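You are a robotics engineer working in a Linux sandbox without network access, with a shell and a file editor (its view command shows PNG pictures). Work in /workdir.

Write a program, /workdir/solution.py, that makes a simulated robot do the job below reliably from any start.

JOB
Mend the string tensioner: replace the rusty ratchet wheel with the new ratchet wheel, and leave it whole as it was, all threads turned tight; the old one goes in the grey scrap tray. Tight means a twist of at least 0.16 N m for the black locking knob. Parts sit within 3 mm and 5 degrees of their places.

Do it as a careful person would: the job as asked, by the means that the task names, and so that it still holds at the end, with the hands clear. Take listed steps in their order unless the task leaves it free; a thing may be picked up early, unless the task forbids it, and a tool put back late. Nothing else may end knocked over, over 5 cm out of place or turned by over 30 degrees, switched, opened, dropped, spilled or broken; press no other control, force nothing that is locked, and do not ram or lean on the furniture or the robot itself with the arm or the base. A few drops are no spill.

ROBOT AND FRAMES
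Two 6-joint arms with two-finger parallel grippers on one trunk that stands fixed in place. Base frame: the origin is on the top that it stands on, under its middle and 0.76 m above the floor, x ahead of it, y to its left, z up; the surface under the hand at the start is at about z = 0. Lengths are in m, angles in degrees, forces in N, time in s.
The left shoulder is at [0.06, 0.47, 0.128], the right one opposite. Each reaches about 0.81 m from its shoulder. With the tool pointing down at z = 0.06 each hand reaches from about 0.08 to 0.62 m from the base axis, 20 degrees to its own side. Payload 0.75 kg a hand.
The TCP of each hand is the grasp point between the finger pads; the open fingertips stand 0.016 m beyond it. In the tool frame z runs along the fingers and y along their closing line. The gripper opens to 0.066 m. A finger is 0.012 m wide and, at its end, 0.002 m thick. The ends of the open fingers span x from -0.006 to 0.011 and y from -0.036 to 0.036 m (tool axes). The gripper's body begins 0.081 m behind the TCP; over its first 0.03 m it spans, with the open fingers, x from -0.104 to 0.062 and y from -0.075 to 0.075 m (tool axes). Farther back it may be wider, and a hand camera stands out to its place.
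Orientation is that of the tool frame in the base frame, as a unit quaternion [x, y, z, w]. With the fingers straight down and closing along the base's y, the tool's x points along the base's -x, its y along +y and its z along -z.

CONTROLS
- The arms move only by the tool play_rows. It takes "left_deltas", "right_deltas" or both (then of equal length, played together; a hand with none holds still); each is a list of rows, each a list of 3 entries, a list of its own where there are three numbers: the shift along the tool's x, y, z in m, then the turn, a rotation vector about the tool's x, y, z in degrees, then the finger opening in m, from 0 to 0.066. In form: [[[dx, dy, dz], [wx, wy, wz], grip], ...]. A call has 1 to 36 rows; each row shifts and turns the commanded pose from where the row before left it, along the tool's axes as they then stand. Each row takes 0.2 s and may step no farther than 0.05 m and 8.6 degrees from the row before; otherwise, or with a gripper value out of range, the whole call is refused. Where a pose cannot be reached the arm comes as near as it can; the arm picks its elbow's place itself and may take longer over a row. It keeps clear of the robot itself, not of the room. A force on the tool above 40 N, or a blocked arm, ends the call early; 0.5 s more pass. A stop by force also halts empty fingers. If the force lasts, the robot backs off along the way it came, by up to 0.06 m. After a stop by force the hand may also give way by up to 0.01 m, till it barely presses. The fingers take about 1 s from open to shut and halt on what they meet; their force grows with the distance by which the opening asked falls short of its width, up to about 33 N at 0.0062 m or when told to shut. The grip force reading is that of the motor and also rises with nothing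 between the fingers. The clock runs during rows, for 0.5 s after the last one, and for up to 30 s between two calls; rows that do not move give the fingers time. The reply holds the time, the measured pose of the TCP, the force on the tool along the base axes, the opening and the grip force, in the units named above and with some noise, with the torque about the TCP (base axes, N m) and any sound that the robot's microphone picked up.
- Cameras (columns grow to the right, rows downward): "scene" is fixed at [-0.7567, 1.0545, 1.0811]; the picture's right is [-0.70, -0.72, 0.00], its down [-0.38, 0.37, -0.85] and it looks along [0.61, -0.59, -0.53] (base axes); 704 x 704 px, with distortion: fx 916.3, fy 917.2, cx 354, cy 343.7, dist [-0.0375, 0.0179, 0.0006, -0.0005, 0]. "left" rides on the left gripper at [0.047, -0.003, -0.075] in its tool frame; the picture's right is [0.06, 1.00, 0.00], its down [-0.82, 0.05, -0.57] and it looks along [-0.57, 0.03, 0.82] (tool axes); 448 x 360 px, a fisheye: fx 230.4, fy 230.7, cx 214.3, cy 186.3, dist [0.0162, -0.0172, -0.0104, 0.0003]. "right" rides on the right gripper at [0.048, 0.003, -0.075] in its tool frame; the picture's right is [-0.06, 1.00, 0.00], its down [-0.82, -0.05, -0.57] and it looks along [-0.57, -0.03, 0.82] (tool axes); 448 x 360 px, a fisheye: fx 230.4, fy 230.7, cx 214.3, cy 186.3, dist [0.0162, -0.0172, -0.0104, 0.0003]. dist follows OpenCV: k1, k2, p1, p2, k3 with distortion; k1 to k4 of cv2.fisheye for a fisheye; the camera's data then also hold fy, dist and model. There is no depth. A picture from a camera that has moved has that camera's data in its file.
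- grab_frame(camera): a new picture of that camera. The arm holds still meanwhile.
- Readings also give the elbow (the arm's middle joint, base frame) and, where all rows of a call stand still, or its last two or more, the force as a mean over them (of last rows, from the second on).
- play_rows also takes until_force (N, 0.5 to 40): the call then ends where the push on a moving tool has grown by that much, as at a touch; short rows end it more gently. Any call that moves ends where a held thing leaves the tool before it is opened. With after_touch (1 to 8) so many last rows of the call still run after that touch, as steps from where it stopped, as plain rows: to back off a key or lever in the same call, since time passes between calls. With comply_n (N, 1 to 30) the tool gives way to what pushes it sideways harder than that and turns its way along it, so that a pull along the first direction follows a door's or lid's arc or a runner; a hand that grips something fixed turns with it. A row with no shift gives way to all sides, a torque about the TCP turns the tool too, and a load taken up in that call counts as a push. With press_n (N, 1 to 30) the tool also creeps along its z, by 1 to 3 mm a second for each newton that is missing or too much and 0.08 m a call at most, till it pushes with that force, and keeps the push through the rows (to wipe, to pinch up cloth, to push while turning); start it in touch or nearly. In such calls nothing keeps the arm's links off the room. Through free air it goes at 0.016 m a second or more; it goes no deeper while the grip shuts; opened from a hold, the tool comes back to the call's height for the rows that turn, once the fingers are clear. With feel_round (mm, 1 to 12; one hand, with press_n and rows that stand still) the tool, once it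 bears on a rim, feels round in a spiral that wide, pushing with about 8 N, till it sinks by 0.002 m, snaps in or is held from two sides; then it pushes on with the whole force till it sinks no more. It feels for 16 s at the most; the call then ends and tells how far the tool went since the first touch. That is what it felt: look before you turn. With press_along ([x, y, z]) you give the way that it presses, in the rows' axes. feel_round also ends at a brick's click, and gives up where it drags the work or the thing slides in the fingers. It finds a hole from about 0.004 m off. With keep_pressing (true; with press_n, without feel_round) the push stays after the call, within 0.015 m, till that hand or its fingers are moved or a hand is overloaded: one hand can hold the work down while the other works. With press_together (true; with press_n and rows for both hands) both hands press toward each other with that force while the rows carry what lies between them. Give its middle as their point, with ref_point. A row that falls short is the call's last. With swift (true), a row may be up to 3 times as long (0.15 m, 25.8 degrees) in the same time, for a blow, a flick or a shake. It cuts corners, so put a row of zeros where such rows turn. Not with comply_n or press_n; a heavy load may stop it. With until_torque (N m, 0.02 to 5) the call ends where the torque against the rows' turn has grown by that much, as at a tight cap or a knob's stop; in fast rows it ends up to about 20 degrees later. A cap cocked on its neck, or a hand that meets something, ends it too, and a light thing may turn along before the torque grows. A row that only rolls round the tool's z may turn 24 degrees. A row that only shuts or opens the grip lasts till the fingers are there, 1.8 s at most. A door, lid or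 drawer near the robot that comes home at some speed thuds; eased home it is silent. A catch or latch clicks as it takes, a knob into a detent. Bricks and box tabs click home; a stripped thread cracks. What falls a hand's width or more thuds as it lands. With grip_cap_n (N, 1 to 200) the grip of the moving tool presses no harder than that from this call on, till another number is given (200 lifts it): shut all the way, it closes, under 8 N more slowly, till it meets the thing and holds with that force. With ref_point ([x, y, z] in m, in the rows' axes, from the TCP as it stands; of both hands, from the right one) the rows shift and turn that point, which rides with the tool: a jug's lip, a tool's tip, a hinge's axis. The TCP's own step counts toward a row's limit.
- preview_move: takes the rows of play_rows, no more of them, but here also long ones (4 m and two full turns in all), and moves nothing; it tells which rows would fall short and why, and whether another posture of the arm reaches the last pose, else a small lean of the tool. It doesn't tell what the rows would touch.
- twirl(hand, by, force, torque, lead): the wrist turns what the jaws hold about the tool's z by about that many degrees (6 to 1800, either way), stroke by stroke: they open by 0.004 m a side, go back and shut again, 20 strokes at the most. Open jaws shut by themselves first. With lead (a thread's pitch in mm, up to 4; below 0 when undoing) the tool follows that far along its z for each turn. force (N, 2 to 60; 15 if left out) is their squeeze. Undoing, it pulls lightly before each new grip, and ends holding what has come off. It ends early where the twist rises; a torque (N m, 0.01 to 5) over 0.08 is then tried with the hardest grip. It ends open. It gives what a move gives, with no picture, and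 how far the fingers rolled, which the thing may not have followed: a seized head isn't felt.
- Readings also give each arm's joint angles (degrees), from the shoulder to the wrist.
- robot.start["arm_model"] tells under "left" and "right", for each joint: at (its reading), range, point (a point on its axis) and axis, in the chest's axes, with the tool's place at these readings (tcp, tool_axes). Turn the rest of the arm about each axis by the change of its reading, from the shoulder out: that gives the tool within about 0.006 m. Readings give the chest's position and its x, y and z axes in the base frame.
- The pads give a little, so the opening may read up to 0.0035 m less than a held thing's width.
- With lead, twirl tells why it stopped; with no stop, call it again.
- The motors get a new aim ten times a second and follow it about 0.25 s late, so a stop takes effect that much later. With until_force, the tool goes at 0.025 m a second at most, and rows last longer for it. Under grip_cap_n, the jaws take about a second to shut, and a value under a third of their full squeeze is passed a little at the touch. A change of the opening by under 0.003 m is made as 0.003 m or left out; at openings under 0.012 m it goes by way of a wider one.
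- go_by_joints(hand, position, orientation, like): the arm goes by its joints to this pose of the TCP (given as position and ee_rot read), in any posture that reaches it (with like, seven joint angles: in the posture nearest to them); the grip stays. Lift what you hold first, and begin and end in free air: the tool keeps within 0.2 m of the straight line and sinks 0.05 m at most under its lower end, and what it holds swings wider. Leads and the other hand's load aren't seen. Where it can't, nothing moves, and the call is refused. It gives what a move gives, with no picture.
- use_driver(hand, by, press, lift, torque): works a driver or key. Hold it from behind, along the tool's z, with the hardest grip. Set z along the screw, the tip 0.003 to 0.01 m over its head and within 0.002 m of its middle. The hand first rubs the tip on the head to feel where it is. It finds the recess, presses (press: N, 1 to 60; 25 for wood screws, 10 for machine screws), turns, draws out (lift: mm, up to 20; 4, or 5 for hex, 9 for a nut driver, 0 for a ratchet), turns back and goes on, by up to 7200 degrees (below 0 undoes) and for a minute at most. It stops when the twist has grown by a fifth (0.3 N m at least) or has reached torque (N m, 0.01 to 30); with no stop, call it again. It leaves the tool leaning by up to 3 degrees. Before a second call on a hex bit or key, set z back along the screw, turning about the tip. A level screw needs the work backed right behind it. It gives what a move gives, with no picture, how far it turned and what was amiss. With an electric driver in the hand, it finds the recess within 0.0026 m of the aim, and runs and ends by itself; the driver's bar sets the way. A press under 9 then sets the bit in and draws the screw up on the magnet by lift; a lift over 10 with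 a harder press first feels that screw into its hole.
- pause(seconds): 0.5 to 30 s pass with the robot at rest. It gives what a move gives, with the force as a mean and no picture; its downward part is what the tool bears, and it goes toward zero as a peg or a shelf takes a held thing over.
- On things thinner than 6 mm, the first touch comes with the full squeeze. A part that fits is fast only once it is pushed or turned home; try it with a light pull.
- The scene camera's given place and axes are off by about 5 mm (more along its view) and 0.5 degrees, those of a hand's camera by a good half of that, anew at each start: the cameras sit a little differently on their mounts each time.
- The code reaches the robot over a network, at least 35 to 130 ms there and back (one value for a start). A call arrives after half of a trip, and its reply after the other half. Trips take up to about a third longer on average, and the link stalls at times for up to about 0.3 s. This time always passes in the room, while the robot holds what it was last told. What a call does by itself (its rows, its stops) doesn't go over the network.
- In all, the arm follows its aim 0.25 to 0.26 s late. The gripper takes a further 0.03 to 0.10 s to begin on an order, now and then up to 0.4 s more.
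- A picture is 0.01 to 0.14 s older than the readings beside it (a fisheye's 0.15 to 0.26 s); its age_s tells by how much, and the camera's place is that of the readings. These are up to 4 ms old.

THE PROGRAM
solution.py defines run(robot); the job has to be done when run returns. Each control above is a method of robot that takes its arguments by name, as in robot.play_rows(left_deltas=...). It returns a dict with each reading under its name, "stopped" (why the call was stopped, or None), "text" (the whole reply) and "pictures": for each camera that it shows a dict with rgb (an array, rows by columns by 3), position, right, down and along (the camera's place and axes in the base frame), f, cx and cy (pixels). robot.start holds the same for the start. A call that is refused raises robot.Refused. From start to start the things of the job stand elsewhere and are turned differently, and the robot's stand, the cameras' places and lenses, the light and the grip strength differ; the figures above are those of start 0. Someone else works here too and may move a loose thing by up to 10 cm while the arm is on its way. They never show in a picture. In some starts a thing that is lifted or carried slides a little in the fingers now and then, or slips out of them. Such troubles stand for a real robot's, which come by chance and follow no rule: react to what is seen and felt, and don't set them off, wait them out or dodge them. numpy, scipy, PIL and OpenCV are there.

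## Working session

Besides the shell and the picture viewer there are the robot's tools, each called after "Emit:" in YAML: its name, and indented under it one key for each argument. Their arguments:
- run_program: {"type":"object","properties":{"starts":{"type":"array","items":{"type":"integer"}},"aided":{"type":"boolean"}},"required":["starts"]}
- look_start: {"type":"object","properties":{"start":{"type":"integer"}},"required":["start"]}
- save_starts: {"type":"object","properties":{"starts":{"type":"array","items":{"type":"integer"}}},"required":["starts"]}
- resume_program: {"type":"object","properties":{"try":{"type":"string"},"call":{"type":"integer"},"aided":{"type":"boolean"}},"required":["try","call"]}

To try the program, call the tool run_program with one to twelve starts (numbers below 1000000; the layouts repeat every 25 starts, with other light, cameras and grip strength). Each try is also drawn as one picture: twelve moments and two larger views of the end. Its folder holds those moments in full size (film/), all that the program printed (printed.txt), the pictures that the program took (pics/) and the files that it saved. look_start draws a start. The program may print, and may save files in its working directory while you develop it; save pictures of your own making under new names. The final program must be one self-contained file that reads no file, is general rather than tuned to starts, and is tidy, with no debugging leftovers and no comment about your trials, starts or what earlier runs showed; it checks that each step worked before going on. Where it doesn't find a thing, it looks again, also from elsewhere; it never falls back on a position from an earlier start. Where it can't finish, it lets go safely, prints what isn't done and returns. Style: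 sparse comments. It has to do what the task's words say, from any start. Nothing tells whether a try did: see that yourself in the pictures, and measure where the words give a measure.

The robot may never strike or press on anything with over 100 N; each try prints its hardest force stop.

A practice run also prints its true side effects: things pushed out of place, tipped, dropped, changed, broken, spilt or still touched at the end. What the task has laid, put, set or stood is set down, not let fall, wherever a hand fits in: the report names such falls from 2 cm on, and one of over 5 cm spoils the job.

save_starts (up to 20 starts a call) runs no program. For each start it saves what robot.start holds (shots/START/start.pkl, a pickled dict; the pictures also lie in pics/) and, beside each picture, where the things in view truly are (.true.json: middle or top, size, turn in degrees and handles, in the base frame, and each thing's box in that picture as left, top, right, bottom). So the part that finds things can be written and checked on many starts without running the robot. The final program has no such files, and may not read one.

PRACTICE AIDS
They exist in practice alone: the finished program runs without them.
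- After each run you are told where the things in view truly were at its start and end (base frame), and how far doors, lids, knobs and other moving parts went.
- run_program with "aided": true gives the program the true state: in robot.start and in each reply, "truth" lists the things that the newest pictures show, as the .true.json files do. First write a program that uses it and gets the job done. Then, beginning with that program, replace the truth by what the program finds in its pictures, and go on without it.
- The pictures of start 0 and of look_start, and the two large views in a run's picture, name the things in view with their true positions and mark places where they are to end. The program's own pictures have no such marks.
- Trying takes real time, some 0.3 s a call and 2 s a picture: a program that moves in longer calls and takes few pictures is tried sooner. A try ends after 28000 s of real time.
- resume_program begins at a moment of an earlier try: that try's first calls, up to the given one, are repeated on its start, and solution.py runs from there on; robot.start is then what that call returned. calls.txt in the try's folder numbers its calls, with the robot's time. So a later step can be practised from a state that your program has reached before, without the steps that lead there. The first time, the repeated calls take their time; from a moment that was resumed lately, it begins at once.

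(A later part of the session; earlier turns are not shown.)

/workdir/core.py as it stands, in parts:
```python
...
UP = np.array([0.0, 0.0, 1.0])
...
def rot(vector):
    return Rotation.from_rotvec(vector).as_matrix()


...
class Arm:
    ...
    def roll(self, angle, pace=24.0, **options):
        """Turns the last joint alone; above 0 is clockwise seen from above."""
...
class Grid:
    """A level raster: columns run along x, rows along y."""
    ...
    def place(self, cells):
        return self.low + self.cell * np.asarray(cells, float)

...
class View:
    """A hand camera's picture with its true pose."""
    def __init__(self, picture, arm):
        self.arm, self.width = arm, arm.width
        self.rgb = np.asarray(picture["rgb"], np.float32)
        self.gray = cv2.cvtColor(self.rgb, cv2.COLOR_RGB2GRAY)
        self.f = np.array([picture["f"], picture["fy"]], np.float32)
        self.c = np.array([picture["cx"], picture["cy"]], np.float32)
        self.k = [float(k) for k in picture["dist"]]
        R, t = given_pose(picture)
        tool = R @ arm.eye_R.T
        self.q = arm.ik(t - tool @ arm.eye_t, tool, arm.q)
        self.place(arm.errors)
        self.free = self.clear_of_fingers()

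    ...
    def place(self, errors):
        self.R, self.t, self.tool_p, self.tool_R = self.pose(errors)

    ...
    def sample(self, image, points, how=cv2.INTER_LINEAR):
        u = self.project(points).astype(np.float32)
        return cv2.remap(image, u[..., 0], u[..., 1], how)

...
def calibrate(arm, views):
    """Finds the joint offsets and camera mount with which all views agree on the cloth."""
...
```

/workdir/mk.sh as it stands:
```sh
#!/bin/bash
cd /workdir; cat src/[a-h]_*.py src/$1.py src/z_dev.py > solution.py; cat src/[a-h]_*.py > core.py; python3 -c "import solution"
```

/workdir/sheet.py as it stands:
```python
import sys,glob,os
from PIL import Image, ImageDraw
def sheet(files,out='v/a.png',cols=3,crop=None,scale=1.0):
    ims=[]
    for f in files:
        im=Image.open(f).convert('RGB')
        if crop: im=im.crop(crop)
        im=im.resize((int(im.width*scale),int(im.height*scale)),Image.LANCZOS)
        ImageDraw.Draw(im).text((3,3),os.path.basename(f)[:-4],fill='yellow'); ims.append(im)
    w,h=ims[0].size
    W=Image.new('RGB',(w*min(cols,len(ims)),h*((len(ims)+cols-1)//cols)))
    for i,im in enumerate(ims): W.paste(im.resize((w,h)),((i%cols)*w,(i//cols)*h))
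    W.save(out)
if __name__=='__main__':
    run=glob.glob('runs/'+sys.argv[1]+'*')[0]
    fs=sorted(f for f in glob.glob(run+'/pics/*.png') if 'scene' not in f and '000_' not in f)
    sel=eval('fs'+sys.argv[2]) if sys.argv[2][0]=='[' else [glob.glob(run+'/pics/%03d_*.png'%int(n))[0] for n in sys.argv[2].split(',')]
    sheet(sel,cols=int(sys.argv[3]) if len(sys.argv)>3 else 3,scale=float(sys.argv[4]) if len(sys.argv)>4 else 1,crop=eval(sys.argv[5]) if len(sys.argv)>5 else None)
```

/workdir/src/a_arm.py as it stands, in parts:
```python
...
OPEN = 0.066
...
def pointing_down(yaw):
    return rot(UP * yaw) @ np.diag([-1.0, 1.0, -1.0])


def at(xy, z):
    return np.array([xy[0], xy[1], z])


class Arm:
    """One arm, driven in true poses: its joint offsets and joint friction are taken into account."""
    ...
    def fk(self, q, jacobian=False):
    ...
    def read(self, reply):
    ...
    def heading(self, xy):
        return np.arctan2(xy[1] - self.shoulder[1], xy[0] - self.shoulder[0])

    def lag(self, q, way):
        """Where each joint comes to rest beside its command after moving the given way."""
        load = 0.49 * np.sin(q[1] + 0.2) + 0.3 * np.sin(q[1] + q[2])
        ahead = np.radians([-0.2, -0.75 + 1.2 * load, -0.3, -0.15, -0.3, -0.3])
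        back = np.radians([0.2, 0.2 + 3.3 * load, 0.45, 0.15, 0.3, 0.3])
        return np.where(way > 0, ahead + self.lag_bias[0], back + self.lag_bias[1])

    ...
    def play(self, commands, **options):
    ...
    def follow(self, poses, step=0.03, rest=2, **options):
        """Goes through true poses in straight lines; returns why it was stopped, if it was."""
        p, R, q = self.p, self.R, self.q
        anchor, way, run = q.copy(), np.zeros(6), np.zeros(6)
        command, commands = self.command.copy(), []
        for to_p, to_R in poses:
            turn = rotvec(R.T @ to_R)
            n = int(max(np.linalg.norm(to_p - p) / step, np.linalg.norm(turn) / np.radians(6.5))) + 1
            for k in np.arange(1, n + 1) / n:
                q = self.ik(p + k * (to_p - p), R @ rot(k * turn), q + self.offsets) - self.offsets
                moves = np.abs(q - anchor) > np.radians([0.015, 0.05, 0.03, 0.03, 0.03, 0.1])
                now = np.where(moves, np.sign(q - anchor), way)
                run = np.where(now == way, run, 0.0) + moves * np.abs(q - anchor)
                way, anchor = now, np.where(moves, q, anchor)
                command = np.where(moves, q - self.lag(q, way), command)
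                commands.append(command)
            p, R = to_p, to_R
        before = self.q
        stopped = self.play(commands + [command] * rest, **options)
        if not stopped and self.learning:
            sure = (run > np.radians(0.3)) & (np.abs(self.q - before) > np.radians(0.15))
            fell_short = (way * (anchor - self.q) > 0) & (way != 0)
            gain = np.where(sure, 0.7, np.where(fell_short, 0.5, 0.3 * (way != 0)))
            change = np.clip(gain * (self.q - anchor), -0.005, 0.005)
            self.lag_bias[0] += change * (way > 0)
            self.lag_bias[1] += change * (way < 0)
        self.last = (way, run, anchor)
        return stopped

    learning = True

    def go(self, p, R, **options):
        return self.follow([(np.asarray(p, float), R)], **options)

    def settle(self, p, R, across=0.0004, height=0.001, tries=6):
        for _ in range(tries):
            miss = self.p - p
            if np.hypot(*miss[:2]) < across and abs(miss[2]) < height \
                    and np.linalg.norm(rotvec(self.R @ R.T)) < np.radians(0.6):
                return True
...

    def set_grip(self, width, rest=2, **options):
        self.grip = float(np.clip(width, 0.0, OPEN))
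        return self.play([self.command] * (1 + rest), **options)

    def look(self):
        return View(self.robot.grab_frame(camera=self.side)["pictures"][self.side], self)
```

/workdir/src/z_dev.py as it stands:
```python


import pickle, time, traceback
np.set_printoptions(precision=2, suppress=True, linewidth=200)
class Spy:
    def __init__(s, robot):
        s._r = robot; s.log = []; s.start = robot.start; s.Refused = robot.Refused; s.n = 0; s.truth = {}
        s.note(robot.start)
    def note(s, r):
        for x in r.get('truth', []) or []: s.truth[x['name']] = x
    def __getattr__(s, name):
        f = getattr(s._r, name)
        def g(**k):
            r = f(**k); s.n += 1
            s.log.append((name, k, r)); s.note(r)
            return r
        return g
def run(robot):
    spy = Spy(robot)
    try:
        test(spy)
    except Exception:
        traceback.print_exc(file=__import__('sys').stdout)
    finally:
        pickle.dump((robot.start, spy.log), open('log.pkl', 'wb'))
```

View /workdir/v/a.png

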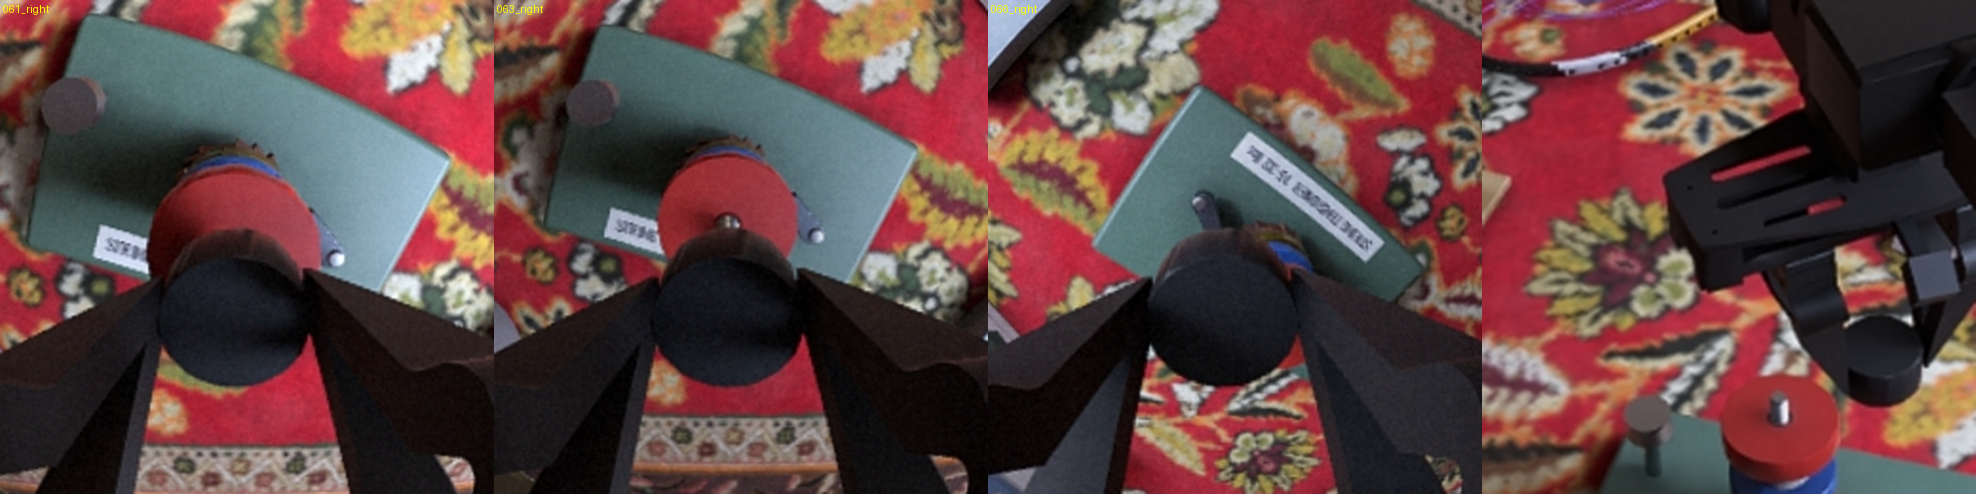

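```bash
cd /workdir; python3 - <<'EOF'
s=open('src/a_arm.py').read()
s=s.replace('''[-0.2, -0.75 + 1.2 * load, -0.3, -0.15, -0.3, -0.3]''','''[-0.18, -0.45 + 1.2 * load, 0.15, -0.2, -0.35, -0.1]''')
s=s.replace('''[0.2, 0.2 + 3.3 * load, 0.45, 0.15, 0.3, 0.3]''','''[0.1, 0.55 + 3.3 * load, 0.9, 0.15, 0.25, 0.1]''')
s=s.replace('''    def set_grip(self''','''    def sync(self):
        """Makes the robot's commanded pose a known one."""
        p, R = self.fk(self.command)
        self.read(self.robot.go_by_joints(hand=self.side, position=p.tolist(),
                                          orientation=Rotation.from_matrix(R).as_quat().tolist()))

    def set_grip(self''')
s=s.replace("        self.last = (way, run, anchor)\n","        self.last = (way, run, anchor)\n        self.record.append((way, run, self.command.copy(), self.q.copy(), anchor, stopped, self.lag_bias.copy()))\n")
s=s.replace("    learning = True\n","    learning = True\n    record = []\n")
open('src/a_arm.py','w').write(s)
s=open('src/z_dev.py').read()
s=s.replace("open('log.pkl', 'wb'))","open('log.pkl', 'wb'))\n        pickle.dump(Arm.record, open('rec.pkl', 'wb'))")
open('src/z_dev.py','w').write(s)
EOF
cat > src/t4.py <<'EOF'

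def test(robot):
    print(list(robot.start))
    robot.start = pickle.load(open('/workdir/runs/008_start9/log.pkl','rb'))[0]
    A = Arm(robot, 'right')
    A.errors = np.r_[np.radians([0.06,0.35,-0.75,-2.53,1.78]), np.array([3.03,1.35,-4.76])/1000, 0,0,0]
    A.read(robot.pause(seconds=0.5)); A.grip = 0
    A.command = A.q.copy(); A.sync(); A.learning = False
    c = np.array([0.2394,-0.0531])
    def T(n):
        A.look(); x = robot.truth[n]; return x['centre'], x['yaw'], x['tilt']
    def st(tag): print(tag, robot.n, 't', A.reply['time'], A.p*1000, np.degrees(A.R[:2,2]), 'w %.1f' % (A.width*1000), A.reply['right_grip_force'], A.force, A.reply['stopped'] or '', A.reply['text'].split('chest axes')[1][62:].strip())
    R = pointing_down(A.heading(c))
    k = np.array([0.14,-0.24]); Rk = pointing_down(A.heading(k))
    A.follow([(at(k,0.17),Rk),(at(k,0.04),Rk)]); st('over')
    A.go(at(k,0.0255),Rk,step=0.005); st('down'); print(T('black locking knob'))
    A.set_grip(OPEN); A.go(at(k,0.07),Rk); print(T('black locking knob'))
    A.follow([(at(k,0.17),Rk),(at(c,0.17),R),(at(c,0.135),R)]); st('above'); A.look()
    A.go(at(c,0.108),R,step=0.01); st('at'); A.look()
    A.set_grip(0, grip_cap_n=15); st('grip'); A.look()
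    held = A.p.copy()
    A.go(at(held,0.14),R,step=0.006); st('up'); print(T('red hand wheel'))
    rng = np.random.default_rng(1)
    for i in range(14):
        a = rng.uniform(0, 2*np.pi); d = (0,0.5,1,1.5,2,2.5,3)[i%7]*0.001*np.array([np.cos(a),np.sin(a)])
        h = A.heading(c); side = np.array([np.sin(h),-np.cos(h)])*0.006
        A.follow([(at(c+d+side,0.15),R),(at(c+d,0.135),R)], step=0.008)
        p0 = A.p.copy(); f0 = A.force
        cmd = A.command.copy(); cmd[1] = A.q[1] - A.lag(A.q, np.ones(6))[1]
        A.play([cmd + np.radians([0,x,0,0,0,0]) for x in (0,0.4,0.8,1.2,1.5,1.5,1.5)])
        print(i, 'aim', d*1000, 'was', (p0-at(c,0.135))*1000, 'now', (A.p-at(c,0.135))*1000, A.force, T('red hand wheel'), A.reply['stopped'])
        A.go(at(A.p,0.142),R,step=0.008)
EOF
./mk.sh t4; ls runs
```

```text
003_start0
004_start0
004_start4
004_start9
005_start9
006_start9
007_start9
008_start9
```

Emit:
resume_program:
  try: "008_start9"
  call: 50
  aided: true

```text
start 9: the program ran to its end; ended at 196 s after 72 calls; force stops 0; side effects: winder hand is still touched; picture: runs/009_start9/film.png
truly, at the start (base frame, m): tensioner base middle [0.23, -0.052, 0.061], turned -63.0 degrees; new ratchet wheel middle [0.218, 0.247, 0.015], turned 39.0 degrees; brass drum half middle [0.23, -0.052, 0.052], turned -63.0 degrees; blue drum half middle [0.23, -0.052, 0.066], turned -63.0 degrees; white nylon collar middle [0.23, -0.052, 0.081], turned -63.0 degrees; red hand wheel middle [0.23, -0.052, 0.098], turned -63.0 degrees; black locking knob middle [0.23, -0.052, 0.12], turned -63.0 degrees; rusty ratchet wheel middle [0.23, -0.052, 0.038], turned -63.0 degrees; winder scrap top [0.315, -0.302, 0.004], turned -78.0 degrees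; grey scrap tray middle [0.315, -0.302, 0.016], turned -78.0 degrees; string hook middle [0.403, 0.603, 0.006], turned 96.0 degrees; stringing awl middle [0.396, 0.667, 0.006], turned 70.0 degrees; tensioner leaflet middle [0.535, -0.148, 0.133], turned -84.0 degrees; purple racket string middle [0.64, 0.457, 0.001]; spare part board middle [0.256, 0.265, 0.01], turned -67.0 degrees; torn-off packet strip middle [0.614, 0.664, 0.0], its own corners [[0.663, 0.64, 0.0], [0.669, 0.658, 0.0], [0.565, 0.688, 0.0], [0.56, 0.67, 0.0]], 100% lying open
truly, at the end (base frame, m): tensioner base middle [0.23, -0.052, 0.061], turned -63.0 degrees; new ratchet wheel middle [0.218, 0.247, 0.015], turned 39.0 degrees; brass drum half middle [0.23, -0.052, 0.052], turned -63.0 degrees; blue drum half middle [0.23, -0.053, 0.066], turned -63.0 degrees; white nylon collar middle [0.23, -0.053, 0.081], turned -63.0 degrees; red hand wheel middle [0.231, -0.052, 0.136], turned -65.0 degrees; black locking knob middle [0.132, -0.24, 0.013], turned -72.0 degrees; rusty ratchet wheel middle [0.23, -0.052, 0.038], turned -63.0 degrees; grey scrap tray middle [0.315, -0.302, 0.016], turned -78.0 degrees; string hook middle [0.403, 0.603, 0.006], turned 96.0 degrees; stringing awl middle [0.396, 0.667, 0.006], turned 70.0 degrees; tensioner leaflet middle [0.535, -0.148, 0.133], turned -84.0 degrees; spare part board middle [0.256, 0.265, 0.01], turned -67.0 degrees; purple racket string middle [0.64, 0.457, 0.001]; torn-off packet strip middle [0.614, 0.664, 0.0], its own corners [[0.663, 0.64, 0.0], [0.669, 0.658, 0.0], [0.565, 0.688, 0.0], [0.56, 0.67, 0.0]], 100% lying open; clipper lever middle [0.508, 0.772, 0.013], turned to -0.0 degrees (shut 0.0, open 16.0)
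truly, parts that move: clipper lever turns from 0 (shut) to 16 (open) degrees: -0 at the start, -0 to -0 on the way, -0 at the end
'right_elbow', "right joints allow a turn about the tool's z of", 'chest position', 'chest axes', 'truth', 'pictures', 'arm_model']
over 3 t 101.3 [ 139.74 -239.02   41.18] [0.   0.13] w 33.0 18.9 [-0.02  0.82  3.47]  
down 4 t 103.2 [ 140.21 -239.37   27.11] [-0.02  0.03] w 33.0 19.1 [-0.76  0.33  5.92]  
([0.132, -0.24, 0.013], -72.0, 1)
([0.132, -0.24, 0.013], -72.0, 0)
above 9 t 111.6 [238.54 -52.34 136.57] [-0.09  0.14] w 66.0 0.1 [-0.35  0.86  3.48]  
at 11 t 113.3 [239.24 -53.32 109.91] [0.01 0.15] w 66.0 0.1 [0.1  1.58 3.5 ]  
grip 13 t 115.5 [239.55 -53.54 108.3 ] [ 0.1  -0.11] w 50.0 16.1 [-1.55 -2.26  2.69]  
up 15 t 117.8 [239.86 -53.36 140.12] [0.2  0.09] w 50.0 15.8 [ 0.09  0.73 -5.06]  
([0.231, -0.052, 0.13], -63.0, 0)
0 aim [-0. -0.] was [-0.02  0.01  1.09] now [ -0.5   -0.08 -10.05] [-1.91 -4.93 -0.43] ([0.23, -0.052, 0.115], -63.0, 1) None
1 aim [ 0.48 -0.15] was [0.15 0.34 0.49] now [  0.04   0.32 -10.49] [0.68 0.89 3.08] ([0.23, -0.052, 0.114], -63.0, 1) None
2 aim [0.62 0.79] was [1.05 0.51 1.4 ] now [ 0.81  0.37 -8.36] [0.66 0.52 3.23] ([0.231, -0.052, 0.116], -63.0, 1) None
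3 aim [ 1.42 -0.48] was [3.53 0.56 4.42] now [ 0.97 -0.51 -8.55] [0.58 1.08 3.06] ([0.231, -0.053, 0.117], -65.0, 8) None
4 aim [-0.76  1.85] was [-0.76  1.66  0.91] now [ -0.22   1.39 -10.56] [-0.76 -5.66  2.27] ([0.23, -0.051, 0.115], -65.0, 8) None
5 aim [-2.22  1.16] was [-1.39  1.12  1.87] now [-1.2   1.27 -9.23] [ 0.2  -2.59  4.13] ([0.229, -0.051, 0.116], -65.0, 8) None
6 aim [ 1.41 -2.65] was [ 2.61 -1.56  4.27] now [ 0.47 -0.96 -6.87] [0.3  0.91 2.59] ([0.231, -0.053, 0.119], -65.0, 8) None
7 aim [-0.  0.] was [-0.38  0.04  1.89] now [-0.44  0.86 -7.65] [0.31 0.04 2.84] ([0.23, -0.051, 0.118], -64.0, 8) None
8 aim [-0.48 -0.15] was [ 0.17 -0.03  2.02] now [-0.09  0.05 -9.35] [-0.83 -2.93  0.85] ([0.23, -0.052, 0.116], -64.0, 8) None
9 aim [0.99 0.17] was [0.76 0.87 2.31] now [ 0.25  0.77 -8.45] [-0.19 -1.37  1.65] ([0.23, -0.052, 0.117], -65.0, 8) None
10 aim [ 0.03 -1.5 ] was [ 0.66 -1.02  2.84] now [-0.01 -0.73 -7.91] [-0.99 -2.51  1.22] ([0.23, -0.053, 0.118], -65.0, 8) None
11 aim [-1.94 -0.47] was [-1.45  0.3   3.07] now [-1.18  0.2  -7.21] [ 0.04 -2.47  1.42] ([0.229, -0.052, 0.118], -65.0, 8) None
12 aim [-1.2   2.19] was [-0.73  2.35  4.13] now [-0.24  2.05 -5.  ] [ 0.81 -4.05  3.73] ([0.23, -0.05, 0.12], -65.0, 8) None
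13 aim [ 0.72 -2.91] was [ 0.79 -1.2   3.7 ] now [ 0.24 -0.89 -8.85] [-0.13  0.06  3.28] ([0.23, -0.053, 0.117], -64.0, 8) None
```

```bash
cd /workdir; python3 sheet.py 009 '[1:7]' 3 2 '(100,20,340,260)'; ls runs/009*/pics | tail -3;  tail -2 runs/009*/calls.txt; grep -n "play_rows\|grab" runs/009*/calls.txt | sed -n 50,68p | tr '\n' ';'
```

```text
145_right.png
149_right.json
149_right.png
121 195.0 s grab_frame
122 196.4 s play_rows
50:50 96.1 s play_rows;53:53 101.3 s play_rows;54:54 103.2 s play_rows;55:55 103.3 s grab_frame;56:56 106.2 s play_rows;57:57 107.6 s play_rows;58:58 107.8 s grab_frame;59:59 111.6 s play_rows;60:60 111.7 s grab_frame;61:61 113.3 s play_rows;62:62 113.4 s grab_frame;63:63 115.5 s play_rows;64:64 115.6 s grab_frame;65:65 117.8 s play_rows;66:66 118.0 s grab_frame;67:67 120.0 s play_rows;68:68 122.0 s play_rows;69:69 122.1 s grab_frame;70:70 123.7 s play_rows;
```

View /workdir/v/a.png

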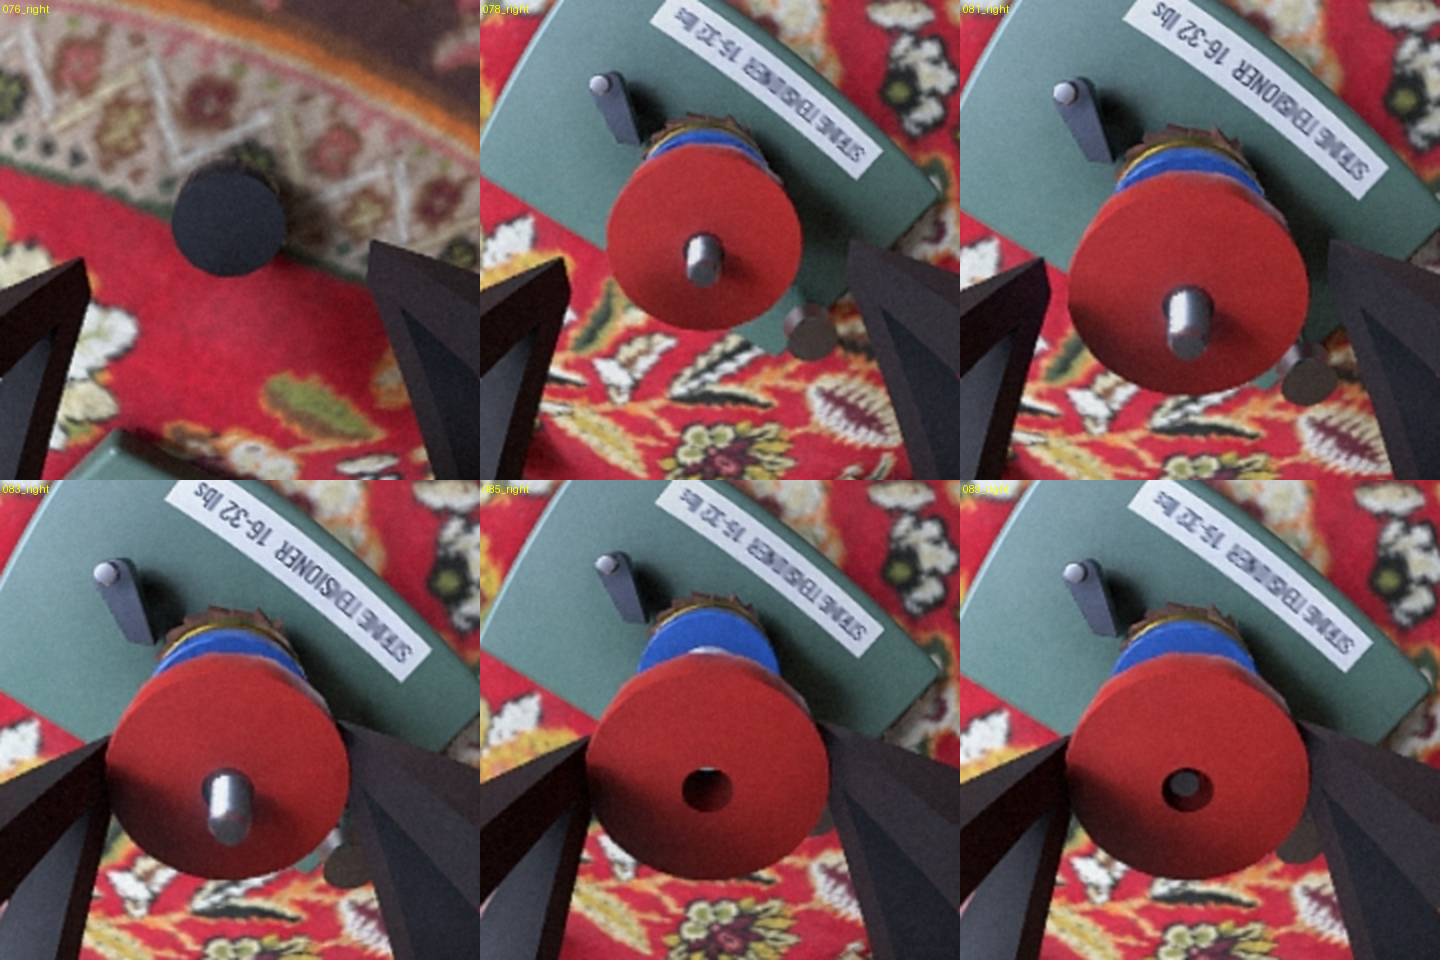

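```bash
cd /workdir; cat > src/c_edges.py <<'EOF'


def ring(radius, z=0.0, n=72):
    """An outline: points about an upright axis, with their outward normals."""
    a = (np.arange(n) + 0.5) * 2 * np.pi / n
    normals = np.c_[np.cos(a), np.sin(a), np.zeros(n)]
    return normals * radius + UP * z, normals


def rectangle(length, width, z=0.0, corner=0.008):
    points, normals = [], []
    for axis, half, span in ((0, length / 2, width / 2), (1, width / 2, length / 2)):
        for side in (-1, 1):
            for along in np.arange(corner - span, span - corner + 1e-6, 0.002):
                points.append(np.r_[np.roll([side * half, along], axis), z])
                normals.append(np.r_[np.roll([side, 0.0], axis), 0.0])
    return np.array(points), np.array(normals)


def level_edges(view, grid, z):
    """Edge directions (as doubled angles) of a picture laid on the level z, and where it shows that level."""
    points = grid.points(z)
    seen = view.sample(view.free, points, cv2.INTER_NEAREST) > 0
    seen &= np.hypot(grid.x - view.t[0], grid.y - view.t[1]) < 1.7 * (view.t[2] - z)
    seen = cv2.erode(seen.astype(np.uint8), np.ones((3, 3), np.uint8)).astype(np.float32)
    image = cv2.GaussianBlur(view.sample(view.tone, points), (0, 0), 0.7)
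    gx, gy = (cv2.Sobel(image, cv2.CV_32F, 1 - k, k, scale=0.125) for k in (0, 1))
    power = (gx * gx + gy * gy).sum(2)
    scale = seen / (power + cv2.blur(power, (5, 5)) + 0.02) * 1.6
    return (gx * gx - gy * gy).sum(2) * scale, 2 * (gx * gy).sum(2) * scale, seen


def outline_votes(edges, grid, outline, yaw=0.0):
    """For each cell as the outline's middle: the share of it that edges bear out, and the share in sight."""
    points, normals = (a @ rot(UP * yaw).T for a in outline)
    cells = points[:, :2] / grid.cell
    half = int(np.abs(cells).max()) + 2
    low = np.floor(cells).astype(int)
    weights = (normals[:, 0] ** 2 - normals[:, 1] ** 2, 2 * normals[:, 0] * normals[:, 1], np.ones(len(cells)))
    maps = []
    for image, weight in zip(edges, weights):
        kernel = np.zeros((2 * half + 1, 2 * half + 1), np.float32)
        for corner in ((0, 0), (0, 1), (1, 0), (1, 1)):
            share = np.prod(1 - np.abs(low + corner - cells), axis=1)
            np.add.at(kernel, (half + low[:, 1] + corner[1], half + low[:, 0] + corner[0]), weight * share)
        maps.append(cv2.filter2D(image, -1, kernel / len(cells), borderType=cv2.BORDER_CONSTANT))
    return maps[0] + maps[1], maps[2]


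def peaks(score, grid, count=5, apart=0.015):
    score, found = score.copy(), []
    for _ in range(count):
        row, column = np.unravel_index(np.argmax(score), score.shape)
        found.append((grid.place([column, row]), float(score[row, column])))
        cv2.circle(score, (int(column), int(row)), int(apart / grid.cell), -9.0, -1)
    return found
EOF
python3 - <<'EOF'
s=open('/workdir/src/b_view.py').read()
s=s.replace("        self.f = np.array([picture","        self.tone = np.sqrt(self.rgb * (100 / max(np.median(self.gray), 10)) + 8)\n        self.f = np.array([picture")
open('/workdir/src/b_view.py','w').write(s)
EOF
./mk.sh t4; cat > off.py <<'EOF'
import pickle,glob,numpy as np,cv2,time
from core import *
np.set_printoptions(precision=2,suppress=True,linewidth=200)
class Fake:
    def __init__(s,st): s.start=st
def load(run):
    d=glob.glob(f'/workdir/runs/{run}*')[0]
    st,log=pickle.load(open(d+'/log.pkl','rb'))
    arms={h:Arm(Fake(st),h) for h in ('left','right')}
    V=[];truth={}
    for n,(name,k,r) in enumerate(log):
        for x in r.get('truth',[]) or []: truth[x['name']]=x
        if 'time' in r:
            for a in arms.values(): a.read(r)
        if name=='grab_frame' and k['camera']!='scene':
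            v=View(r['pictures'][k['camera']],arms[k['camera']]);v.n=n+1;v.truth=dict(truth);V.append(v)
    return arms,V,st,log
def save(ims,out='/workdir/v/a.png',cols=None):
    ims=[np.clip(i,0,255).astype(np.uint8) for i in ims]
    ims=[i if i.ndim==3 else np.dstack([i]*3) for i in ims]
    cols=cols or len(ims);h=max(i.shape[0] for i in ims);w=max(i.shape[1] for i in ims)
    W=np.zeros((h*((len(ims)+cols-1)//cols),w*cols,3),np.uint8)
    for k,i in enumerate(ims): W[k//cols*h:k//cols*h+i.shape[0],k%cols*w:k%cols*w+i.shape[1]]=i
    cv2.imwrite(out,W[...,::-1])
EOF
cat > an6.py <<'EOF'
from off import *
arms,V,st,log=load('005');V=V[:7]
print(calibrate(arms['right'],V))
G=Grid((0.05,-0.45),(0.45,0.15),0.001)
t=time.time()
S=0;N=0
for v in V:
    for r,z in ((0.017,0.133),(0.026,0.107)):
        s,n=outline_votes(level_edges(v,G,z),G,ring(r));S=S+s;N=N+n
score=S/(N+2)
print(time.time()-t,[(p*1000,round(s,2)) for p,s in peaks(score,G)])
mos=np.nanmedian([np.where(v.sample(v.free,G.points(0),0)[...,None]>0,v.sample(v.rgb,G.points(0)),np.nan) for v in V],0)
G2=Grid((0.05,-0.45),(0.45,0.15),0.002)
E=[sum(x) for x in zip(*[level_edges(v,G2,0.031) for v in V])]
best=[]
for y in range(0,180,3):
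    s,n=outline_votes(E,G2,rectangle(0.118,0.098,corner=0.012),np.radians(y));best.append((peaks(s/(n+1),G2,1)[0],y))
print(sorted(best,key=lambda b:-b[0][1])[:12])
save([np.nan_to_num(mos),score*400,np.hypot(E[0],E[1]).repeat(2,0).repeat(2,1)*60])
EOF
python3 an6.py 2>&1 | grep -v Warn
```

```text
  mos=np.nanmedian([np.where(v.sample(v.free,G.points(0),0)[...,None]>0,v.sample(v.rgb,G.points(0)),np.nan) for v in V],0)
True
0.8048608303070068 [(array([239., -53.]), 0.52), (array([ 330., -442.]), 0.16), (array([ 202., -320.]), 0.15), (array([ 185., -301.]), 0.15), (array([301., 145.]), 0.14)]
[((array([ 0.32, -0.3 ]), 0.784810483455658), 102), ((array([ 0.32, -0.3 ]), 0.7001298069953918), 99), ((array([ 0.32, -0.3 ]), 0.6864954233169556), 105), ((array([ 0.31, -0.3 ]), 0.5349469780921936), 12), ((array([ 0.32, -0.3 ]), 0.5310326218605042), 96), ((array([ 0.32, -0.3 ]), 0.5270612835884094), 108), ((array([ 0.31, -0.3 ]), 0.49390265345573425), 9), ((array([ 0.31, -0.3 ]), 0.468275785446167), 15), ((array([ 0.32, -0.3 ]), 0.4215855002403259), 93), ((array([ 0.31, -0.3 ]), 0.4124874174594879), 6), ((array([ 0.32, -0.31]), 0.4013250172138214), 111), ((array([ 0.31, -0.3 ]), 0.3681890368461609), 18)]
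```

View /workdir/v/a.png

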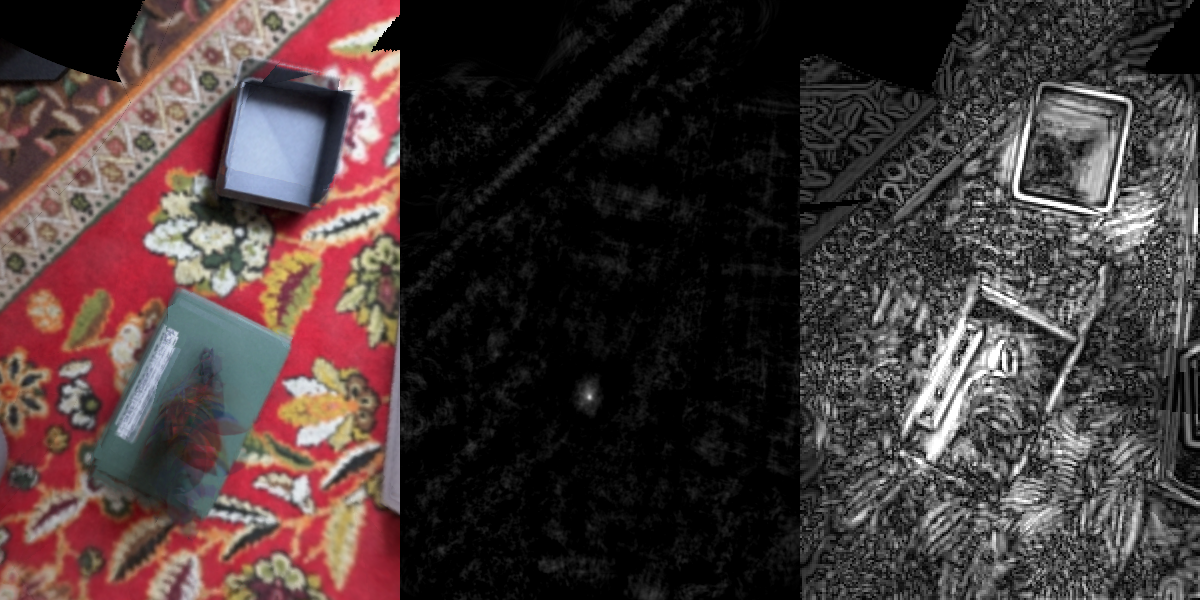

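```bash
cd /workdir && ls && cat mk.sh && cat src/a_arm.py
```

```text
an1.py
an2.py
an3.py
an4.py
an5.py
an6.py
core.py
kin.py
mk.sh
off.py
pics
runs
sheet.py
shots
solution.py
src
start0
v
vis0.py
#!/bin/bash
cd /workdir; cat src/[a-h]_*.py src/$1.py src/z_dev.py > solution.py; cat src/[a-h]_*.py > core.py; python3 -c "import solution"
"""Mend the string tensioner: swap the rusty ratchet wheel for the new one."""
import cv2
import numpy as np
from scipy.optimize import least_squares
from scipy.spatial.transform import Rotation

UP = np.array([0.0, 0.0, 1.0])
OPEN = 0.066
JOINTS = [0, 1, 3, 4, 5, 6]


class Trouble(Exception):
    pass


def rot(vector):
    return Rotation.from_rotvec(vector).as_matrix()


def rotvec(matrix):
    return Rotation.from_matrix(matrix).as_rotvec()


def unit(v):
    return v / np.linalg.norm(v, axis=-1, keepdims=True)


def wrap(angle, period=2 * np.pi):
    return (angle + period / 2) % period - period / 2


def pointing_down(yaw):
    return rot(UP * yaw) @ np.diag([-1.0, 1.0, -1.0])


def at(xy, z):
    return np.array([xy[0], xy[1], z])


class Arm:
    """One arm, driven in true poses: its joint offsets and joint friction are taken into account."""

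    def __init__(self, robot, side):
        self.robot, self.side = robot, side
        model = robot.start["arm_model"][side]
        chest = np.array(robot.start["chest position"])
        self.q0 = np.radians(model["at"])[JOINTS]
        self.points = np.array(model["point"])[JOINTS] + chest
        self.axes = unit(np.array(model["axis"])[JOINTS])
        self.p0 = np.array(model["tcp"]) + chest
        self.R0 = rot(rotvec(np.array(model["tool_axes"]).T))
        self.shoulder = self.points[1]
        R, t = given_pose(robot.start["pictures"][side])
        self.eye_R, self.eye_t = self.R0.T @ R, self.R0.T @ (t - self.p0)
        self.errors = np.zeros(11)  # offsets of five joints, then the camera mount's shift and turn
        self.lag_bias = np.zeros((2, 6))
        self.grip = OPEN
        self.read(robot.start)
        self.command = self.q.copy()

    def fk(self, q, jacobian=False):
        R, t, axes, points = np.eye(3), np.zeros(3), [], []
        for axis, point, r in zip(self.axes, self.points, rot(self.axes * (q - self.q0)[:, None])):
            axes.append(R @ axis)
            points.append(R @ point + t)
            t = t + R @ (point - r @ point)
            R = R @ r
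        p = R @ self.p0 + t
        if not jacobian:
            return p, R @ self.R0
        axes = np.array(axes)
        return p, R @ self.R0, np.vstack([np.cross(axes, p - np.array(points)).T, axes.T])

    def ik(self, p, R, q):
        q = q.copy()
        for _ in range(60):
            now_p, now_R, J = self.fk(q, True)
            miss = np.r_[p - now_p, rotvec(R @ now_R.T)]
            if np.abs(miss).max() < 1e-6:
                return q
            step = np.linalg.solve(J.T @ J + 1e-6 * np.eye(6), J.T @ miss)
            q += step * min(1.0, 0.25 / np.abs(step).max())
        raise Trouble(f"the {self.side} arm cannot reach {np.round(p, 3)}")

    @property
    def offsets(self):
        return np.r_[0.0, self.errors[:5]]

    def read(self, reply):
        self.reply = reply
        q = np.radians(reply[self.side + "_joint angles"])[JOINTS]
        p, _, J = self.fk(q, True)
        miss = np.array(reply[self.side + "_position"]) - p
        self.q = q + np.linalg.solve(J[:3].T @ J[:3] + 0.02 * np.eye(6), J[:3].T @ miss)
        self.p, self.R = self.fk(self.q + self.offsets)
        self.width = reply[self.side + "_gripper_width"]
        self.force = np.array(reply.get(self.side + "_mean force", reply[self.side + "_wrist_force"]))
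        return reply

    def heading(self, xy):
        return np.arctan2(xy[1] - self.shoulder[1], xy[0] - self.shoulder[0])

    def lag(self, q, way):
        """Where each joint comes to rest beside its command after moving the given way."""
        load = 0.49 * np.sin(q[1] + 0.2) + 0.3 * np.sin(q[1] + q[2])
        ahead = np.radians([-0.18, -0.45 + 1.2 * load, 0.15, -0.2, -0.35, -0.1])
        back = np.radians([0.1, 0.55 + 3.3 * load, 0.9, 0.15, 0.25, 0.1])
        return np.where(way > 0, ahead + self.lag_bias[0], back + self.lag_bias[1])

    def rows(self, commands, grip=None):
        rows = []
        p, R = self.fk(self.command)
        for command in commands:
            to_p, to_R = self.fk(command)
            shift, turn = R.T @ (to_p - p), np.degrees(rotvec(R.T @ to_R))
            n = int(max(np.linalg.norm(shift) / 0.049, np.linalg.norm(turn) / 8.5)) + 1
            part = rot(np.radians(turn) / n)
            for _ in range(n):
                rows.append([(shift / n).tolist(), (turn / n).tolist(), self.grip])
                shift = part.T @ shift
            p, R = to_p, to_R
        return rows

    def play(self, commands, **options):
        rows = self.rows(commands)
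        self.command = commands[-1].copy()
        for i in range(0, len(rows), 36):
            reply = self.read(self.robot.play_rows(**{self.side + "_deltas": rows[i:i + 36]}, **options))
            if reply["stopped"]:
                self.command = self.q.copy()
                break
        return reply["stopped"]

    def follow(self, poses, step=0.03, rest=2, **options):
        """Goes through true poses in straight lines; returns why it was stopped, if it was."""
        p, R, q = self.p, self.R, self.q
        anchor, way, run = q.copy(), np.zeros(6), np.zeros(6)
        command, commands = self.command.copy(), []
        for to_p, to_R in poses:
            turn = rotvec(R.T @ to_R)
            n = int(max(np.linalg.norm(to_p - p) / step, np.linalg.norm(turn) / np.radians(6.5))) + 1
            for k in np.arange(1, n + 1) / n:
                q = self.ik(p + k * (to_p - p), R @ rot(k * turn), q + self.offsets) - self.offsets
                moves = np.abs(q - anchor) > np.radians([0.015, 0.05, 0.03, 0.03, 0.03, 0.1])
                now = np.where(moves, np.sign(q - anchor), way)
                run = np.where(now == way, run, 0.0) + moves * np.abs(q - anchor)
                way, anchor = now, np.where(moves, q, anchor)
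                command = np.where(moves, q - self.lag(q, way), command)
                commands.append(command)
            p, R = to_p, to_R
        before = self.q
        stopped = self.play(commands + [command] * rest, **options)
        if not stopped and self.learning:
            sure = (run > np.radians(0.3)) & (np.abs(self.q - before) > np.radians(0.15))
            fell_short = (way * (anchor - self.q) > 0) & (way != 0)
            gain = np.where(sure, 0.7, np.where(fell_short, 0.5, 0.3 * (way != 0)))
            change = np.clip(gain * (self.q - anchor), -0.005, 0.005)
            self.lag_bias[0] += change * (way > 0)
            self.lag_bias[1] += change * (way < 0)
        self.last = (way, run, anchor)
        self.record.append((way, run, self.command.copy(), self.q.copy(), anchor, stopped, self.lag_bias.copy()))
        return stopped

    learning = True
    record = []

    def go(self, p, R, **options):
        return self.follow([(np.asarray(p, float), R)], **options)

    def settle(self, p, R, across=0.0004, height=0.001, tries=6):
        for _ in range(tries):
            miss = self.p - p
            if np.hypot(*miss[:2]) < across and abs(miss[2]) < height \
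                    and np.linalg.norm(rotvec(self.R @ R.T)) < np.radians(0.6):
                return True
            self.go(p, R)
        return False

    def roll(self, angle, pace=24.0, **options):
        """Turns the last joint alone; above 0 is clockwise seen from above."""
        n = int(abs(np.degrees(angle)) / pace) + 1
        rows = [[[0, 0, 0], [0, 0, np.degrees(angle) / n], self.grip]] * n + [[[0, 0, 0], [0, 0, 0], self.grip]]
        self.command[5] += angle * np.sign(self.axes[5] @ self.R0[:, 2])
        reply = self.read(self.robot.play_rows(**{self.side + "_deltas": rows}, **options))
        if reply["stopped"]:
            self.command = self.q.copy()
        return reply["stopped"]

    def sync(self):
        """Makes the robot's commanded pose a known one."""
        p, R = self.fk(self.command)
        self.read(self.robot.go_by_joints(hand=self.side, position=p.tolist(),
                                          orientation=Rotation.from_matrix(R).as_quat().tolist()))

    def set_grip(self, width, rest=2, **options):
        self.grip = float(np.clip(width, 0.0, OPEN))
        return self.play([self.command] * (1 + rest), **options)

    def look(self):
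        return View(self.robot.grab_frame(camera=self.side)["pictures"][self.side], self)
```

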